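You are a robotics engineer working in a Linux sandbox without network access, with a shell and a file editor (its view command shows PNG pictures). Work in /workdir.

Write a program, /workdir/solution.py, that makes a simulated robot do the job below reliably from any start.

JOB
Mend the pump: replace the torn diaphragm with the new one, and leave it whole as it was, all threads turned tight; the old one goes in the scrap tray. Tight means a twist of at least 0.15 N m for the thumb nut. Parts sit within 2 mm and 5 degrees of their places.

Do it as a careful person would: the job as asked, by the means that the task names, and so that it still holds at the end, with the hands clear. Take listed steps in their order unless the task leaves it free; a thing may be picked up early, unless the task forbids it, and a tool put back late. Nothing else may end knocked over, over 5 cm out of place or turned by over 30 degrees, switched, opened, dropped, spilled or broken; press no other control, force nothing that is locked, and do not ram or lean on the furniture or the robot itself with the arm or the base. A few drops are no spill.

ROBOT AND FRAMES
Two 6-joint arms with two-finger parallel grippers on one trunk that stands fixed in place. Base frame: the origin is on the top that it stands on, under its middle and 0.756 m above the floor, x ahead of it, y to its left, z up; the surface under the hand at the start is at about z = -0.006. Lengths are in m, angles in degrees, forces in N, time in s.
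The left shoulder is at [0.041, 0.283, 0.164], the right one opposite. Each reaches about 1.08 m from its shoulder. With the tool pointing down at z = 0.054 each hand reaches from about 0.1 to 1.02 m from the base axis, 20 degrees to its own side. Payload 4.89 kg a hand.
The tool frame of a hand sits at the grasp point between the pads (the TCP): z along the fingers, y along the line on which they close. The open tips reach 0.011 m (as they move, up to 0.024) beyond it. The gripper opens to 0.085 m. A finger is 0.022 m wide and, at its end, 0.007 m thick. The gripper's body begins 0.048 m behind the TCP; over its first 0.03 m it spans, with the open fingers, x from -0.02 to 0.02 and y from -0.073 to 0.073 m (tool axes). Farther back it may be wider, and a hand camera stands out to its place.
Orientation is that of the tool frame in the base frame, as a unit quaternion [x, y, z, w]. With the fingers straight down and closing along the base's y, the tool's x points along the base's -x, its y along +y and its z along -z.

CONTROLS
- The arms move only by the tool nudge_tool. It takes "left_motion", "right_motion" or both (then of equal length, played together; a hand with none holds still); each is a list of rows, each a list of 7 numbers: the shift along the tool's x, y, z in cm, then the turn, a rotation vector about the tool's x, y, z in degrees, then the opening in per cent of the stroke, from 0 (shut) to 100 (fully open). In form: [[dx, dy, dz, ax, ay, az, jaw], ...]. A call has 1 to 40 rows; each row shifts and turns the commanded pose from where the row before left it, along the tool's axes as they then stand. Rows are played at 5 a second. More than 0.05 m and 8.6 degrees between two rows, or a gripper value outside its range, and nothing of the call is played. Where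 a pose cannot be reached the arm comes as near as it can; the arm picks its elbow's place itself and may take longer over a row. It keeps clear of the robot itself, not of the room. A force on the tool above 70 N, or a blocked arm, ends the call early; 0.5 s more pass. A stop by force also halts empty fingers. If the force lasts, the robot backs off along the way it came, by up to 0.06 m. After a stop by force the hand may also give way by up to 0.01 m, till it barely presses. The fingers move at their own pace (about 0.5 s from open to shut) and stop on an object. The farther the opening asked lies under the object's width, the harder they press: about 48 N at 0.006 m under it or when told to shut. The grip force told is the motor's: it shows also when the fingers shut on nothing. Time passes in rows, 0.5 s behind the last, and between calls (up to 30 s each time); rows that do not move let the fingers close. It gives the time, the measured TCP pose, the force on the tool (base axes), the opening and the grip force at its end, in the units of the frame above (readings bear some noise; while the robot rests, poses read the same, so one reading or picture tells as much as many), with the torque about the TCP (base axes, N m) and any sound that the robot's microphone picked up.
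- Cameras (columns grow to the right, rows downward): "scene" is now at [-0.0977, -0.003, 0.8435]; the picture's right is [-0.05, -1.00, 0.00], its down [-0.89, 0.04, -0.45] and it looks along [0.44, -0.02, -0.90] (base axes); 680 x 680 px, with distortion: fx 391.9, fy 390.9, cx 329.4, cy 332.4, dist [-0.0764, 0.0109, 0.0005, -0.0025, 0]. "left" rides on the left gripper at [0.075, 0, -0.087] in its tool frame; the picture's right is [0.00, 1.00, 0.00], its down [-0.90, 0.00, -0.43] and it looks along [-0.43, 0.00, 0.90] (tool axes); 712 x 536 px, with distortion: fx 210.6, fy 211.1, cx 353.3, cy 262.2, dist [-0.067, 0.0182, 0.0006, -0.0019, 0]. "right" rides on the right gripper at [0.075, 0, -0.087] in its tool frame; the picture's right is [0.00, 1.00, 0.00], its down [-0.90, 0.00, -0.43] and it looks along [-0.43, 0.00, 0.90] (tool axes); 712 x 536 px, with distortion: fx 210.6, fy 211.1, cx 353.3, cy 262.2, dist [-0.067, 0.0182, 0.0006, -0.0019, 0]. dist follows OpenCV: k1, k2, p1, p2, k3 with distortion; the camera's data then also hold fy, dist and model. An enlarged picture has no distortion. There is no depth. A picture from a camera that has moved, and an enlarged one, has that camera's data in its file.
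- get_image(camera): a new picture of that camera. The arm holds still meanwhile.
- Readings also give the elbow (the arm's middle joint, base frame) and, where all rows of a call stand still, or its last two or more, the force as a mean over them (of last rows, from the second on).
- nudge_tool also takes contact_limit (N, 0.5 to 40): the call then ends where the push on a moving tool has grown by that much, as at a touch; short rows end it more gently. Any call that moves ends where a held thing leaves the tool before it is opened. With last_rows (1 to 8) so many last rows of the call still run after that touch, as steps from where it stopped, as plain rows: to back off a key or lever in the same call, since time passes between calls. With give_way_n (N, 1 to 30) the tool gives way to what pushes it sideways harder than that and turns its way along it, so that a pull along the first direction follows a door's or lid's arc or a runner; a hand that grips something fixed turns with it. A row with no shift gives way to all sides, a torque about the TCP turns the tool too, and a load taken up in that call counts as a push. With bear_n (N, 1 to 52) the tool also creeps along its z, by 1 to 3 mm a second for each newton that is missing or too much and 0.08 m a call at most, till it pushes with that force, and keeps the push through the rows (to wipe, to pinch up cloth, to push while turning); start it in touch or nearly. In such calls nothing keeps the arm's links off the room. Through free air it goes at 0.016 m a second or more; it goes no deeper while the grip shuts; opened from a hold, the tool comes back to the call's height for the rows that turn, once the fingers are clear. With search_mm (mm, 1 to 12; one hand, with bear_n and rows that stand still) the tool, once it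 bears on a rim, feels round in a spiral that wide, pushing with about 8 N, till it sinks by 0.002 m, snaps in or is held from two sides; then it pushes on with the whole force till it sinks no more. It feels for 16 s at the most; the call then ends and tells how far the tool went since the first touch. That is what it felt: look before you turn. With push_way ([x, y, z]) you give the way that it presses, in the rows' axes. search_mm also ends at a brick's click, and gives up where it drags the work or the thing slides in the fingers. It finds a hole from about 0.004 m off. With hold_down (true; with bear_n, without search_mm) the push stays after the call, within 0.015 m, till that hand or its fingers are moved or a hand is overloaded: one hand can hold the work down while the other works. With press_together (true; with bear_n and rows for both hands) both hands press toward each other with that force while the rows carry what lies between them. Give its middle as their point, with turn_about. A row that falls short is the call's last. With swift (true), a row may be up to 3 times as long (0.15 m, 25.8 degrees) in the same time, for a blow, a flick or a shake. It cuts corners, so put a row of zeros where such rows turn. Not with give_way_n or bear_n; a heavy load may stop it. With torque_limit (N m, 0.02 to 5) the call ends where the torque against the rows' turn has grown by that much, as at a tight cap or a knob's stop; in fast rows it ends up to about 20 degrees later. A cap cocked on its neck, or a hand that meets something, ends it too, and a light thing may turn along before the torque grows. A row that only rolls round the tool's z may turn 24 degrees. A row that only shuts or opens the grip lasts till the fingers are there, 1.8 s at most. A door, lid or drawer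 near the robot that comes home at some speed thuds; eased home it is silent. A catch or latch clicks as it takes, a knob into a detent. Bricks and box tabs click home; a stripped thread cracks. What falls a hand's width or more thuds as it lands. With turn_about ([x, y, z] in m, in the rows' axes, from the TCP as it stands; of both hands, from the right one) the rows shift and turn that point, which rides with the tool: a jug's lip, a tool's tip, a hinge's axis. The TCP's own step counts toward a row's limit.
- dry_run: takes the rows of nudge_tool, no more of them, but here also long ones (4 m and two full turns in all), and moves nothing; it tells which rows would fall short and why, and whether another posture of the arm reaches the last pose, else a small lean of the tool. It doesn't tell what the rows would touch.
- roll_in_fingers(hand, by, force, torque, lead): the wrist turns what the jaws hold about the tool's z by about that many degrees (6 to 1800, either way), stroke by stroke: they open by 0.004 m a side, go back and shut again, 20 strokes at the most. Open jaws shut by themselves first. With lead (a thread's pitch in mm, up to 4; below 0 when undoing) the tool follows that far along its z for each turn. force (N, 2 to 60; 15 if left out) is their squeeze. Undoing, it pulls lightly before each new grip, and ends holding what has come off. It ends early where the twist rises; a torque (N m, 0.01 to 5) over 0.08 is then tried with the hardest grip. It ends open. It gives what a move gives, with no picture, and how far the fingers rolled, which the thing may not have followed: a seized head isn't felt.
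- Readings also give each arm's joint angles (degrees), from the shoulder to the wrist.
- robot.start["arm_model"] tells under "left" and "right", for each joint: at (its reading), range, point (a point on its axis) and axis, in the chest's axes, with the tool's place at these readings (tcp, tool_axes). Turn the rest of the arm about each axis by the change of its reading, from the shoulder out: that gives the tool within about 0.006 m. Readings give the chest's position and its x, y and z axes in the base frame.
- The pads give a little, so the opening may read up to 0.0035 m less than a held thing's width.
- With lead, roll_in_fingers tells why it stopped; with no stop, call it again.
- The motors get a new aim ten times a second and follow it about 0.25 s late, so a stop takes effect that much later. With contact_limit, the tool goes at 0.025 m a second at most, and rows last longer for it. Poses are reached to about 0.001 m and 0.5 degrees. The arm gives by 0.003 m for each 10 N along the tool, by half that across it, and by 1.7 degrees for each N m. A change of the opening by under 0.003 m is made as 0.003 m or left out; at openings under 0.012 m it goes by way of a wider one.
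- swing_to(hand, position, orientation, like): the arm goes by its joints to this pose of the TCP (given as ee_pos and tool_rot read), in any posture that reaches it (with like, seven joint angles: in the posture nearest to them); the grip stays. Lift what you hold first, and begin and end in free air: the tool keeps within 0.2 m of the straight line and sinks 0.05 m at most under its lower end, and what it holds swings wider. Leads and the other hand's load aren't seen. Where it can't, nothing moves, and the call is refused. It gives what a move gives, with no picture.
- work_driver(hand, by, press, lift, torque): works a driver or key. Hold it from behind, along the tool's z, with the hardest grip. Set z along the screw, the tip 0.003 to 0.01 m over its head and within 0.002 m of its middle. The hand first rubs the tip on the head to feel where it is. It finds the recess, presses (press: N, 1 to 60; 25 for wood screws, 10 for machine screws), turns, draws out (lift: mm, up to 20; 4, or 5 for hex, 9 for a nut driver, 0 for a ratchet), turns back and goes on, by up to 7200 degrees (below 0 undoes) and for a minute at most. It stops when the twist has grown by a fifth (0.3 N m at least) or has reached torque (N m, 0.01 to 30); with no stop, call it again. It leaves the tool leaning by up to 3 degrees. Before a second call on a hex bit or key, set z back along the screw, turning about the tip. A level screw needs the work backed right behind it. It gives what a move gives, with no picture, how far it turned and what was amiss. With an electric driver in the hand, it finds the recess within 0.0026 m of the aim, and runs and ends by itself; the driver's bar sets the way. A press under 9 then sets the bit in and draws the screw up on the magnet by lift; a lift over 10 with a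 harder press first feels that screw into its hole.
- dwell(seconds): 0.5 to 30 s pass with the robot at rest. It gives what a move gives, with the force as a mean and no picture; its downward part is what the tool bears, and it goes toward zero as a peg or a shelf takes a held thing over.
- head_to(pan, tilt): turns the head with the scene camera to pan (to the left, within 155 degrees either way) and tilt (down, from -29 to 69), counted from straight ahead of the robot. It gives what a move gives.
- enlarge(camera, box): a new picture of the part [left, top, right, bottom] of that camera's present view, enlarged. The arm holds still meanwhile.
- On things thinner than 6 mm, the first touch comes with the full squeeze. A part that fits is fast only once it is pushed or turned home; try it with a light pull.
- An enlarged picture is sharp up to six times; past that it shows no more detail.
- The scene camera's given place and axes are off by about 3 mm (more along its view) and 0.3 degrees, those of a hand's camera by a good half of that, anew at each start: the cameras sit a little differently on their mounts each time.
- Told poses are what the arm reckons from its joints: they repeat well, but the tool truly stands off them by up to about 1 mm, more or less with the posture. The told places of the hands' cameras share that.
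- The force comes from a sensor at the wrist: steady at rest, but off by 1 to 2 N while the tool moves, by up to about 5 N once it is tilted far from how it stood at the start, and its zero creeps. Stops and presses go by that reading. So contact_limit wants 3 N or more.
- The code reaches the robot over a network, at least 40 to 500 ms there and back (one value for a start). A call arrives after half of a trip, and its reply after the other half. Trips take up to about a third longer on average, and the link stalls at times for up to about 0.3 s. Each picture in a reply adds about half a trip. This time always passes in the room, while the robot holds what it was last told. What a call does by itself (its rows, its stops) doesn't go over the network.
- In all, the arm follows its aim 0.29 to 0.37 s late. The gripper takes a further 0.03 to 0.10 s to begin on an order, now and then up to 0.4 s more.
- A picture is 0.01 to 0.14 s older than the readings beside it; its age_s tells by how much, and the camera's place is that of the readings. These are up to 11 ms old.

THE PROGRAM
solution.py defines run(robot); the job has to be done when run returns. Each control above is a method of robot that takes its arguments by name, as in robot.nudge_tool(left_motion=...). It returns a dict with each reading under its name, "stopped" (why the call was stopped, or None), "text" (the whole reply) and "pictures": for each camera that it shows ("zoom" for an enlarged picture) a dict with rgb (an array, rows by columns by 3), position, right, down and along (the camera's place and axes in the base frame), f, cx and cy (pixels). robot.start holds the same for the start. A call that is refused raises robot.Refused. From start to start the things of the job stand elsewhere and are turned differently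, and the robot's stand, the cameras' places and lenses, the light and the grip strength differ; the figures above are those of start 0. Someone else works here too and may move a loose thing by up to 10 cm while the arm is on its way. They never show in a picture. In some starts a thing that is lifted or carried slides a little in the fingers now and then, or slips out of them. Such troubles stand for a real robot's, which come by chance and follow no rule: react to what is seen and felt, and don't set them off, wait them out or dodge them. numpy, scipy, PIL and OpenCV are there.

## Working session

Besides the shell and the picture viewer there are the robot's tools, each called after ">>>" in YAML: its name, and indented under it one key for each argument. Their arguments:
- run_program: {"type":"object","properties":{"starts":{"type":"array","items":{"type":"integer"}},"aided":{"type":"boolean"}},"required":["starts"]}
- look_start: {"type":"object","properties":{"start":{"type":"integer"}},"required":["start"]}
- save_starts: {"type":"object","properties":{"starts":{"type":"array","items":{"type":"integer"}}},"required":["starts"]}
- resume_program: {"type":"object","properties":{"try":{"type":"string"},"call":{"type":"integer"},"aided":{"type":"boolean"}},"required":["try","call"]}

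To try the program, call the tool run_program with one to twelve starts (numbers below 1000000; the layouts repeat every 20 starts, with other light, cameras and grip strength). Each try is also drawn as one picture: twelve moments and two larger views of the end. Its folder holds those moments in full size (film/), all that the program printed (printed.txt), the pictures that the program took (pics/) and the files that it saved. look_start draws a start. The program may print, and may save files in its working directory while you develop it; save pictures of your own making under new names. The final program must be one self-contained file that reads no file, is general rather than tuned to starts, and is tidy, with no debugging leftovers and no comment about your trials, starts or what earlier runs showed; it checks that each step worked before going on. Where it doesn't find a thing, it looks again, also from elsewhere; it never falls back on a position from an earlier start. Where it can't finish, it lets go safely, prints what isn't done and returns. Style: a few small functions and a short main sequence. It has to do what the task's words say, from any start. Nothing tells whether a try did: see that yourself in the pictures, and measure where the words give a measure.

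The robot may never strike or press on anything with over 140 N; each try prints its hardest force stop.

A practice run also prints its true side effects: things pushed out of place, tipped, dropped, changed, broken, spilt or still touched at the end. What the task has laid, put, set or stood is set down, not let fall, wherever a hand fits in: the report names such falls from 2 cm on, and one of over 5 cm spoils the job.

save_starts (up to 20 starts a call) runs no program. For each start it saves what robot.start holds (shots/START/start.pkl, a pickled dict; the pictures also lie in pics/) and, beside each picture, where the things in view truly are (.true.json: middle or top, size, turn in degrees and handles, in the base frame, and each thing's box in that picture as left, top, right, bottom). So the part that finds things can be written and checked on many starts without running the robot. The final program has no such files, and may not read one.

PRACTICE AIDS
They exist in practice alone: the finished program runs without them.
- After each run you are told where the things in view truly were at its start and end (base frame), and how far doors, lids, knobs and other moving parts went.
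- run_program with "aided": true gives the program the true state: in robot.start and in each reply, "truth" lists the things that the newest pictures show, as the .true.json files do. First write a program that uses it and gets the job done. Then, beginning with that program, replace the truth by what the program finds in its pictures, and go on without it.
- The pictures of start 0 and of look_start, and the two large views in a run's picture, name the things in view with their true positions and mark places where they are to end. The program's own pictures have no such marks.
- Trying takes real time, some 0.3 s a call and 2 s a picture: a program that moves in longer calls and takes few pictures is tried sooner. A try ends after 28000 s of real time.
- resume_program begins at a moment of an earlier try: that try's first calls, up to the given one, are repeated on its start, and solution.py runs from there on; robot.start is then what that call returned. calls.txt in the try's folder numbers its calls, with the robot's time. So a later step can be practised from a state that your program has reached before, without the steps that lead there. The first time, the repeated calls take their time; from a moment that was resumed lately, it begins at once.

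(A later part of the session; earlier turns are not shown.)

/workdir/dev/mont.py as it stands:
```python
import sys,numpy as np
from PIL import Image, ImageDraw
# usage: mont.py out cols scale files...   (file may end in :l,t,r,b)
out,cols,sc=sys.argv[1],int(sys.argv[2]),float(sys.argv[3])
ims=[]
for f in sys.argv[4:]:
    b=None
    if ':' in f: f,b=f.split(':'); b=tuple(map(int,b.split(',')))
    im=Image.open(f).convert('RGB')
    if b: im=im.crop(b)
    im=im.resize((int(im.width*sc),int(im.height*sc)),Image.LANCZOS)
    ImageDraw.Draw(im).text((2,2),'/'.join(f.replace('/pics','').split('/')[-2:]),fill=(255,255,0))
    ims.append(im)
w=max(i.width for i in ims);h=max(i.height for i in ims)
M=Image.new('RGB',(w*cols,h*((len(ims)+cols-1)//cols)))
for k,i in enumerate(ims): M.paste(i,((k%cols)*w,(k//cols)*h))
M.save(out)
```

View /tmp/m.png

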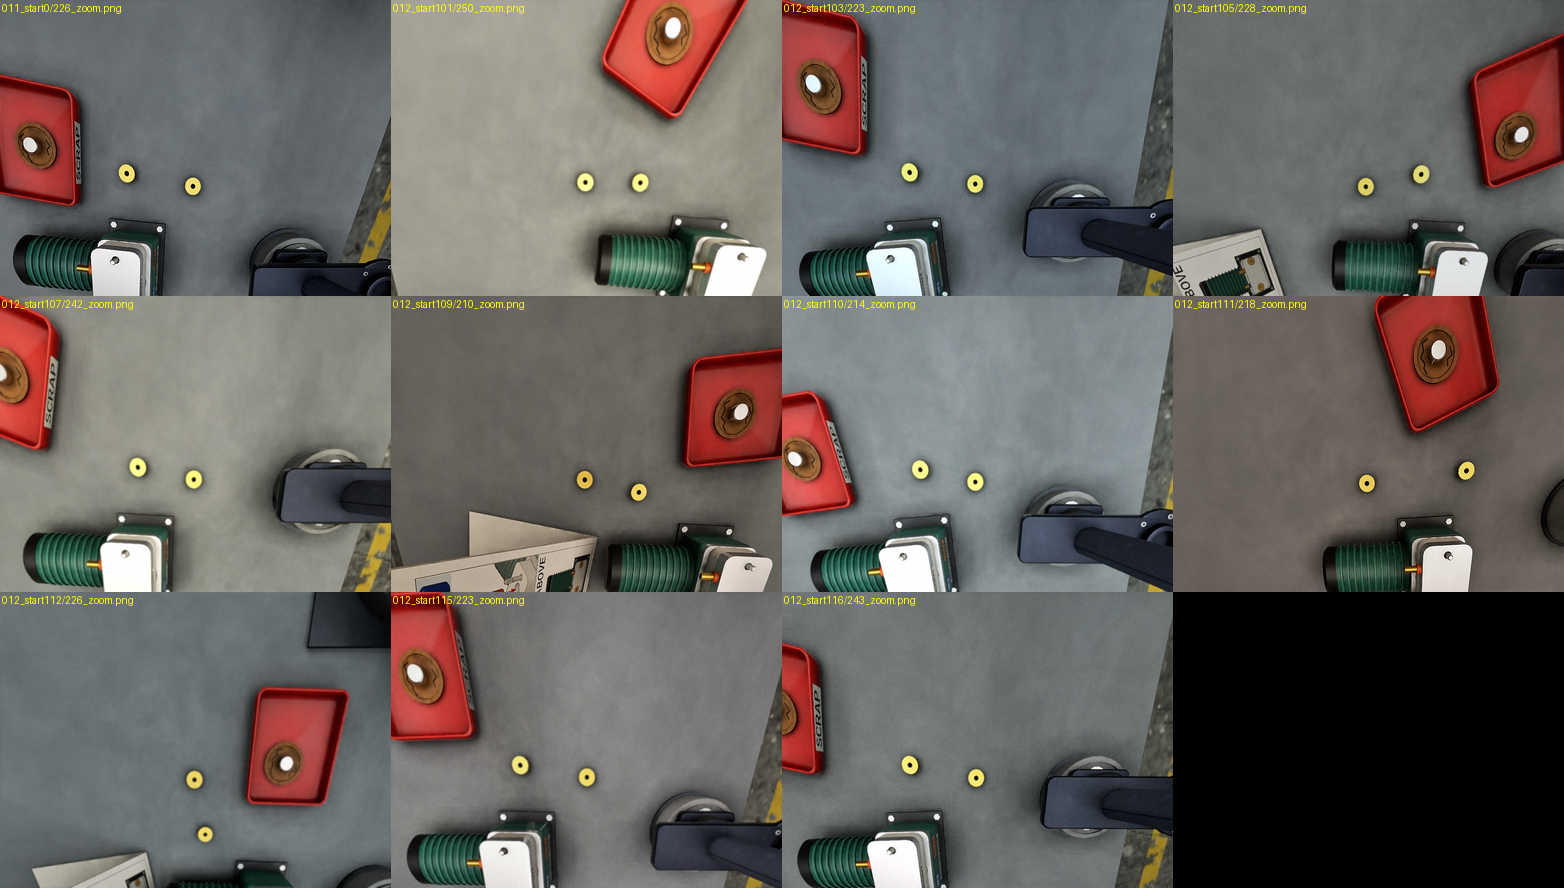

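View /workdir/runs/012_start117/film.png

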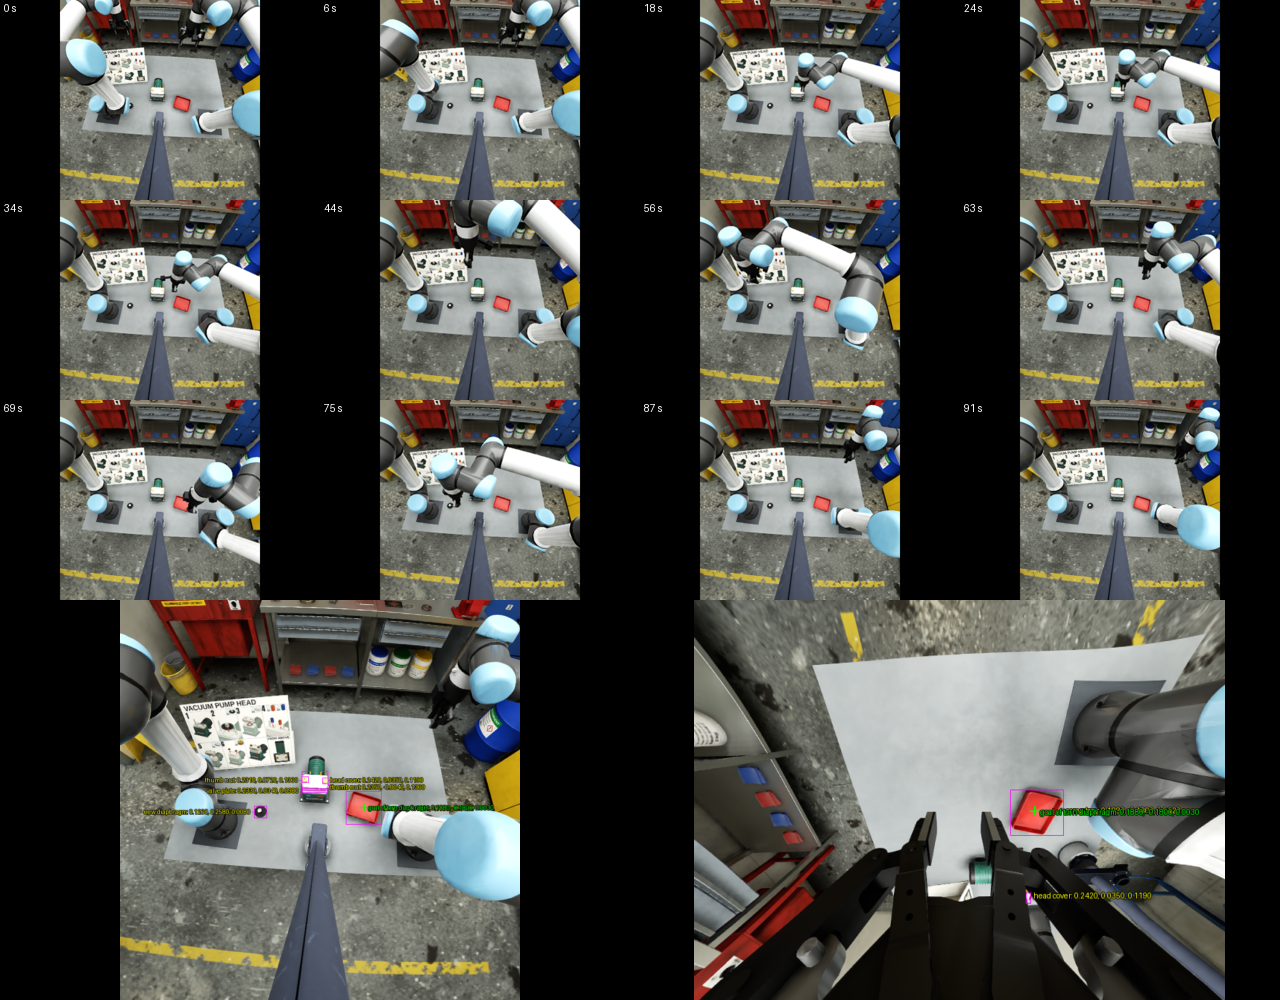

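```bash
cd /workdir && sed -n '/^238 /,/^297 /p' runs/012_start105/log.txt | grep -v enlarge | cut -c1-190; echo; sed -n '/^254 /,/^283 /p' runs/012_start111/log.txt | grep -v enlarge | cut -c1-190
```

```text
238 848.8 fit_nut>pick [ 188.4 -127.9   42.9] [90.   0.   0.2] F [0.6 0.3 0.4] Tz 0.0 gap 38.0   
239 850.9 fit_nut>pick [ 188.6 -127.8   23. ] [90.  -0.1  0.1] F [0.7 0.7 0.7] Tz 0.0 gap 38.0   
240 852.1 fit_nut>pick>grip>jaws [ 188.6 -127.8   23. ] [90.  -0.1  0.1] F [0.7 0.7 0.7] Tz 0.01 gap 12.8 in [-33.8  45.6  27.1] 0  
PRINT Trying again: the thumb nut is not in the fingers.
241 854.5 fit_nut>clear_hand [ 187.6 -127.4  316.8] [90.  -0.1  0.1] F [ 0.3 -0.1  0.3] Tz -0.01 gap 12.8   
242 856.0 fit_nut>pick>find>look>travel [187.6 -52.3 316.2] [89.9 -0.  -0.2] F [ 0.3  0.2 -0.1] Tz -0.03 gap 38.0   
244 857.6 fit_nut>pick>find>look>travel [ 187.9 -127.1  316.8] [89.9 -0.  -0.3] F [0.1 0.5 0.6] Tz -0.01 gap 38.0   
246 859.7 fit_nut>pick>find>look>travel [142.3 -18.2 316.2] [89.9  0.2 -0. ] F [ 0.7 -0.3  0.6] Tz 0.0 gap 38.0   
248 861.4 fit_nut>pick>find>look>travel [142.7 -93.3 316.4] [89.9  0.2 -0. ] F [0.  0.2 0.4] Tz -0.02 gap 38.0   
EST find thumb nut [142.7 -93.7  -1.4] err [-0.3  0.3  2.6] (0, -95.0) [90.  23.2 22.7]
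250 dry_run fit_nut>pick>best_grasp>reaches every row is in reach
251 863.9 fit_nut>pick>travel [145.1 -98.8 317.2] [120.1 -20.   -0.3] F [1.7 0.7 2.2] Tz 0.06 gap 38.0   
252 866.2 fit_nut>pick>travel [144.9 -99.3  78.7] [120.  -19.9  -0.2] F [1.7 0.4 2. ] Tz 0.05 gap 38.0   
254 867.4 fit_nut>pick [145.6 -97.8  45.5] [120.  -19.9  -0.1] F [ 1.5 -0.4  2.3] Tz 0.02 gap 38.0   
255 869.5 fit_nut>pick [145.4 -98.4  25.7] [120.  -20.   -0.1] F [1.7 0.6 2.3] Tz 0.07 gap 38.0   
256 871.6 fit_nut>pick>grip>jaws [145.2 -98.6  25.7] [120.  -19.9  -0.1] F [1.3 0.  1.7] Tz 0.01 gap 21.6 in [ 4.8  0.5 29.8] 0  
EST pick thumb nut [142.7 -93.1  -3.4] err [0.7 0.9 0.6] (0, -95.0) [126.   30.2  22.8]
PRINT Trying again: the thumb nut could only be taken aslant.
257 873.9 fit_nut>clear_hand>free_spot>look>travel [146.1 -98.7 317. ] [120.2 -20.2   0. ] F [1.9 0.8 0.9] Tz 0.07 gap 21.6 in [ 5.1  0.3 30.1] 0  
258 876.2 fit_nut>clear_hand>free_spot>look>travel [279.  -52.6 315.9] [90.2  0.   0. ] F [ 0.5 -0.1 -0.3] Tz -0.01 gap 21.6 in [ 2.4  0.  34.9] 20  
260 dry_run fit_nut>clear_hand>free_spot>reaches every row is in reach
EST free_spot thumb nut [ 188.1 -127.6   -3.4] err None None [126.   30.2  22.8]
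261 878.0 fit_nut>clear_hand>lay>carry>travel [ 188.4 -133.6  316.3] [ 90.  -20.1   0.3] F [1.8 0.8 1.6] Tz 0.01 gap 21.6 in [ 4.8  0.3 29.4] 0  
262 879.6 fit_nut>clear_hand>lay>carry>travel [ 188.5 -133.8  180.1] [ 90.  -20.1   0.3] F [1.7 0.9 0.7] Tz 0.05 gap 21.6 in [ 4.9  0.4 30.3] 0  
263 881.1 fit_nut>clear_hand>lay>carry [ 188.2 -133.4   66. ] [ 90.  -20.1   0.3] F [1.7 0.7 1. ] Tz 0.03 gap 21.6 in [ 5.3  0.1 30. ] 0  {'right hand out of reach, approached as far as the 
PRINT While setting it down: a pose is out of reach.
264 883.2 fit_nut>clear_hand [ 187.7 -133.2  316.5] [ 90.1 -19.8  -0.3] F [1.5 0.7 0.4] Tz -0.01 gap 21.6 in [ 5.1 -0.2 29.5] 0  
265 886.9 fit_nut>start_nut>carry>travel [151.5 -40.6 315.7] [-170.     0.4    0.3] F [ 0.4 -0.1  0.6] Tz -0.01 gap 21.6 in [ 2.3 -0.3 34.7] 20  
266 888.4 fit_nut>start_nut>carry>travel [151.4 -41.3 180.8] [-170.1    0.3    0.3] F [ 0.7  0.1 -0.7] Tz 0.01 gap 21.6 in [ 2.4 -0.  34.8] 20  
267 889.7 fit_nut>start_nut>carry [151.4 -41.4 181. ] [-170.1    0.3    0.3] F [ 0.7  0.  -0.8] Tz 0.01 gap 21.6 in [ 2.4 -0.1 35. ] 20  
268 892.6 fit_nut>start_nut>sink [152.1 -41.5 163. ] [-170.1   -0.1   -0.1] F [0.5 0.7 1. ] Tz -0.01 gap 21.6 in [ 3.   0.1 35. ] 20 stopped in row 11 CONTACT 
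269 898.0 fit_nut>start_nut>bear [152.1 -40.5 162.8] [-169.9    0.7    0.3] F [ 1.1  0.3 -0.2] Tz 0.0 gap 21.6 in [ 2.6 -0.2 33.8] 16 stopped in row 3 (right hand): it sank and bears again, 
270 905.1 fit_nut>start_nut>bear [158.3 -43.6 162.9] [-65.8  -0.2   0.5] F [-0.2  1.3  2.2] Tz -0.03 gap 21.6 in [ 2.1 -0.8 33.9] 16  
271 907.4 fit_nut>start_nut [158.5 -43.5 165. ] [-65.8  -0.5   0.1] F [ 0.8  0.3 -1.2] Tz 0.0 gap 21.6 in [ 2.3 -0.8 34. ] 15  
PRINT Trying again: the thumb nut has not caught its thread.
272 908.9 fit_nut>clear_hand>free_spot>look>travel [157.1 -42.8 314.9] [-65.8  -0.6  -0. ] F [ 0.6  0.5 -0.6] Tz -0.02 gap 21.6 in [ 2.4 -0.2 33.9] 15  
273 914.6 fit_nut>clear_hand>free_spot>look>travel [277.  -52.2 315. ] [89.7  0.2 -0.4] F [0.5 0.5 0.7] Tz -0.01 gap 21.6 in [ 2.7  0.2 35. ] 16  
275 dry_run fit_nut>clear_hand>free_spot>reaches every row is in reach
EST free_spot thumb nut [ 203.1 -127.6   -3.4] err None None [126.   30.2  22.8]
276 916.2 fit_nut>clear_hand>lay>carry>travel [ 202.7 -122.8  314.9] [89.7 -0.1  0.1] F [ 0.9  0.4 -0.5] Tz -0.01 gap 21.6 in [ 2.2 -0.4 33.9] 16  
277 917.8 fit_nut>clear_hand>lay>carry>travel [ 202.9 -123.2  180.1] [89.7 -0.1  0.1] F [ 0.6 -0.2  0.5] Tz -0.03 gap 21.6 in [ 2.8 -0.2 34.1] 16  
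278 919.3 fit_nut>clear_hand>lay>carry [ 203.5 -123.6   56. ] [89.7 -0.1  0.1] F [ 0.8 -0.1 -0.4] Tz -0.01 gap 21.6 in [ 2.5  0.4 34. ] 16  
279 921.8 fit_nut>clear_hand>lay>sink [ 203.4 -123.9   27.7] [89.7 -0.1  0.1] F [1.6 0.4 0.7] Tz 0.0 gap 21.6 in [ 3.1  0.3 33.7] 15 stopped in row 10 CONTACT 
280 923.1 fit_nut>clear_hand>lay>release>jaws [ 203.2 -124.1   27.7] [89.7  0.1  0.2] F [ 0.8 -0.5  0.3] Tz 0.0 gap 38.4   
281 924.3 fit_nut>clear_hand>lay [ 203.5 -123.4   77.8] [89.7 -0.1  0.1] F [ 0.8 -0.2  0.2] Tz -0.01 gap 38.4   
282 926.2 fit_nut>clear_hand [ 202.5 -122.8  316.8] [89.7 -0.1  0.1] F [0.4 0.4 0. ] Tz -0.01 gap 38.4   
283 927.7 fit_nut>pick>find>look>travel [202.3 -51.2 315.7] [90.2  0.1 -0.1] F [0.7 0.6 0.1] Tz 0.0 gap 38.4   
285 929.3 fit_nut>pick>find>look>travel [ 202.4 -126.7  316.4] [90.2  0.1 -0.1] F [0.6 0.4 0.4] Tz 0.0 gap 38.4   
EST find thumb nut [ 202.9 -128.6   -4.5] err [-0.1  0.4 -0.5] (0, -124.0) [180.   23.2  22.1]
287 dry_run fit_nut>pick>best_grasp>reaches every row is in reach
288 930.8 fit_nut>pick>travel [ 202.8 -128.   316.8] [90.2  0.1 -0.1] F [ 0.6  0.6 -0.1] Tz 0.01 gap 38.4   
289 933.3 fit_nut>pick>travel [ 203.1 -129.    72.3] [90.2  0.1 -0.1] F [ 0.6 -0.5  0.8] Tz -0.01 gap 38.4   
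291 934.4 fit_nut>pick [ 202.3 -128.7   43.9] [90.2  0.1 -0.1] F [0.5 0.  0.8] Tz 0.01 gap 38.4   
292 936.5 fit_nut>pick [ 202.4 -128.    23.4] [90.2  0.1 -0.1] F [0.  0.2 0.1] Tz 0.01 gap 38.4   
293 937.8 fit_nut>pick>grip>jaws [ 202.4 -128.    23.3] [90.2  0.1 -0.1] F [-0.1  0.2  0. ] Tz 0.01 gap 21.6 in [ 1.   0.4 27.3] 0  
EST pick thumb nut [ 202.8 -128.5   -3.4] err [0.8 0.5 0.6] (0, -124.0) [92.4 26.9 22.6]
294 939.4 fit_nut>start_nut>carry>travel [ 203.  -128.4  178.7] [90.2  0.1 -0.1] F [ 0.8 -0.3 -0.5] Tz -0.01 gap 21.6 in [ 0.6  0.  30.7] 1  
295 943.1 fit_nut>start_nut>carry>travel [155.9 -40.5 178.5] [-170.    -0.1   -0.2] F [ 0.6 -0.2  0. ] Tz -0.03 gap 21.6 in [ 0.1  0.6 30.5] 0  
296 944.4 fit_nut>start_nut>carry [156.2 -40.9 178.7] [-170.    -0.1   -0.2] F [ 0.9 -0.1 -0.1] Tz -0.03 gap 21.6 in [-0.2  0.2 29.7] 0  
297 947.1 fit_nut>start_nut>sink [156.  -40.3 162.3] [-170.    -0.1   -0.2] F [1.3 0.7 1.1] Tz -0.02 gap 21.6 in [ 0.1 -0.2 30.3] 0 stopped in row 11 CONTACT 

254 900.3 fit_nut>pick>travel [180.3 -49.2 314.7] [-60.2   0.2  -0.1] F [-0.6  0.2 -0.5] Tz 0.0 gap 38.1   
255 902.8 fit_nut>pick>travel [180.3 -49.2  70.5] [-60.2   0.2  -0.1] F [-0.4  0.1  0.4] Tz 0.01 gap 38.1   
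257 904.0 fit_nut>pick [180.5 -49.8  41.1] [-60.2   0.2  -0.1] F [-0.6  0.   0.5] Tz 0.01 gap 38.1   
258 906.1 fit_nut>pick [180.3 -49.9  21.4] [-60.2   0.2  -0.1] F [-0.7 -0.1  0.8] Tz 0.01 gap 38.1   
259 907.4 fit_nut>pick>grip>jaws [180.1 -49.9  21.3] [-60.2  -0.1   0.3] F [-0.9 -0.3  0.3] Tz 0.01 gap 12.9 in [ -3.8 -82.   25.9] 0  
PRINT Trying again: the thumb nut is not in the fingers.
260 909.7 fit_nut>clear_hand [181.3 -49.7 313.9] [-60.3  -0.1  -0.4] F [-0.4 -0.1 -0.1] Tz 0.0 gap 12.9   
261 915.2 fit_nut>pick>find>look>travel [182.   25.5 314.2] [90.   0.3  0.5] F [-0.6 -0.4 -0.2] Tz 0.0 gap 38.1   
263 916.8 fit_nut>pick>find>look>travel [180.8 -49.6 313.4] [89.8 -0.1 -0.2] F [-0.2  0.3  0. ] Tz 0.0 gap 38.1   
265 919.0 fit_nut>pick>find>look>travel [250.2  75.2 314. ] [90.  -0.1 -0.1] F [-0.3 -0.5 -0.2] Tz 0.0 gap 38.1   
267 920.6 fit_nut>pick>find>look>travel [250.5   0.4 314.7] [90.5  0.   0. ] F [-0.2  1.  -0.4] Tz 0.02 gap 38.1   
269 922.9 fit_nut>pick>find>look>travel [110.  -17.9 314.6] [90.   0.2  0. ] F [ 0.  -0.2  0. ] Tz 0.0 gap 38.1   
271 924.5 fit_nut>pick>find>look>travel [109.6 -92.6 314.8] [90.   0.2  0. ] F [-0.7  0.4  0.2] Tz -0.02 gap 38.1   
EST find thumb nut [109.8 -92.8  -1.5] err [-1.2  1.2  3.5] (0, -86.0) [90.  22.7 22.7]
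273 dry_run fit_nut>pick>best_grasp>reaches every row is in reach
274 925.8 fit_nut>pick>travel [109.6 -92.6 314.7] [90.   0.2  0. ] F [-0.3  0.4 -0.2] Tz -0.01 gap 38.1   
275 928.1 fit_nut>pick>travel [109.5 -92.3  75.8] [90.  -0.1  0.1] F [ 0.  -0.2  0.8] Tz 0.01 gap 38.1   
277 929.3 fit_nut>pick [109.6 -92.6  40.9] [90.   0.   0.2] F [-0.7 -0.2  0.6] Tz 0.01 gap 38.1   
278 931.4 fit_nut>pick [109.6 -92.   21. ] [90.  -0.1  0.1] F [-0.4 -0.3  0.9] Tz -0.01 gap 38.1   
279 933.3 fit_nut>pick>grip>jaws [109.6 -92.   21.1] [90.  -0.1  0.1] F [-0.3 -0.1  0.6] Tz 0.0 gap 22.0 in [ 2.  -0.4 26.1] 0  
EST pick thumb nut [109.9 -92.9  -5.5] err [-0.1  1.1 -0.5] (0, -85.0) [87.1 26.7 22.8]
280 934.9 fit_nut>start_nut>carry>travel [109.9 -92.4 176.2] [90.  -0.1  0.1] F [-0.6  0.  -1. ] Tz -0.01 gap 22.0 in [ 1.6 -0.1 26.2] 0  
281 938.6 fit_nut>start_nut>carry>travel [226.   36.9 175.6] [-170.     0.2    0.1] F [-0.7  0.   0. ] Tz -0.01 gap 22.0 in [ 1.9  0.2 26.6] 0  
282 939.9 fit_nut>start_nut>carry [226.   37.  175.7] [-170.1    0.2    0.1] F [-0.5 -0.2 -0.5] Tz -0.01 gap 22.0 in [ 1.9  0.3 26.7] 0  
283 942.5 fit_nut>start_nut>sink [226.1  37.1 159.8] [-170.1   -0.3   -0.1] F [-0.6 -0.9  1.1] Tz -0.01 gap 22.0 in [ 2.   0.5 25.8] 0 stopped in row 11 CONTACT 
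```

```bash
cd /workdir && ls runs/002_start0/pics | grep png | tr '\n' ' '; python dev/mont.py /tmp/m.png 3 0.7 $(ls runs/002_start0/pics/*_zoom.png | head -6); for s in 5 20 60; do echo == $s; grep -n -B3 -A3 "left the tool" runs/010_start$s/*.txt | grep -v calls.txt | cut -d: -f2- | cut -c1-260 | head -24; done
```

```text
000_left.png 000_right.png 000_scene.png 001_zoom.png 002_zoom.png 003_zoom.png 004_zoom.png 005_zoom.png 006_zoom.png 007_zoom.png == 5
 -840.0, 'strokes': 6}
 -720.0, 'strokes': 5}
 -720.0, 'strokes': 5}
7:carry 454.1 stopped in row 1 (right hand): the held thing left the tool; the commanded pose is now the measured one {}
runs/010_start5/log.txt-8-EVENT ['nut'] t 454.1 since 2.0 lifted 0.030 [-1.  0. 19.  0.] -> [-1. -1. 49.  0.] 0.014 [ 0.1  0.2 -0.7]
runs/010_start5/log.txt-9-       thumb nut [0.251, -0.201, 0.006] [0.022, 0.022, 0.013] -105.0 0 [-0.001, 0.012]
runs/010_start5/log.txt-10-       thumb nut [0.252, -0.13, 0.006] [0.022, 0.022, 0.013] -84.0 0 [-0.001, 0.012]
== 20
 -840.0, 'strokes': 6}
 -720.0, 'strokes': 5}
 -720.0, 'strokes': 5}
7:carry 423.5 stopped in row 3 (right hand): the held thing left the tool; the commanded pose is now the measured one {}
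runs/010_start20/log.txt-8-EVENT ['plate', 'cover'] t 423.5 since 3.3 lifted 0.076 [ 2.  0. 15.  0.  2. -9. -6.  0.] -> [ 1.  1. 92.  0.  1. -8. 71.  0.] 0.0437 [ 0.3 -0.2 -0.2]
runs/010_start20/log.txt-9-       valve plate [0.236, -0.002, 0.096] [0.098, 0.054, 0.022] -96.0 0 [0.085, 0.107]
runs/010_start20/log.txt-10-       head cover [0.245, -0.003, 0.117] [0.098, 0.073, 0.02] -96.0 0 [0.107, 0.127]
 the force on the tool changed by as much as was asked; the commanded pose now lies on the row's line, as far along as the tool got 
runs/010_start20/log.txt-12-EVENT ['plate', 'cover'] t 532.7 since 9.6 lifted 0.015 [-1. -0. 16.  0. -0. -9. -5.  0.] -> [-1.  0. 19.  0.  0. -9. -2.  0.] 0.0539 [ 0.1  0.  -4. ]
13:carry 815.4 stopped in row 5 (right hand): the held thing left the tool; the commanded pose is now the measured one {}
runs/010_start20/log.txt-14-EVENT ['nut'] t 815.4 since 3.3 lifted 0.115 [-0.  1. 19.  0.] -> [ -1.   2. 133.   0.] 0.0143 [-0.3 -0.1  0.1]
runs/010_start20/log.txt-15-       thumb nut [0.131, -0.13, 0.004] [0.022, 0.022, 0.013] -95.0 0 [-0.003, 0.01]
runs/010_start20/log.txt-16-       thumb nut [0.201, -0.13, 0.004] [0.022, 0.022, 0.013] -85.0 0 [-0.003, 0.01]
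== 60
 -900.0, 'strokes': 6}
 -540.0, 'strokes': 4}
runs/010_start60/log.txt-7-EVENT ['plate', 'cover'] t 861.7 since 10.6 lifted 0.015 [  0.  -1.  16.   0.   0. -10.  -5.   0.] -> [ 0. -0. 21.  1.  1. -9. -0.  1.] 0.054 [ 0.6 -0.3 -4.6]
8:carry 881.8 stopped in row 5 (right hand): the held thing left the tool; the commanded pose is now the measured one {'heard': 'thud'}
runs/010_start60/log.txt-9-EVENT ['nut'] t 881.8 since 7.9 lifted 0.163 [-0. -0. 20.  0.] -> [ -1.  -8. 183.   0.] 0.0128 [ 1.  -0.1 -0.2]
runs/010_start60/log.txt-10-       thumb nut [0.13, -0.129, 0.001] [0.022, 0.022, 0.013] -93.0 0 [-0.005, 0.008]
runs/010_start60/log.txt-11-       thumb nut [0.209, -0.13, 0.001] [0.022, 0.022, 0.013] -85.0 0 [-0.005, 0.008]
```

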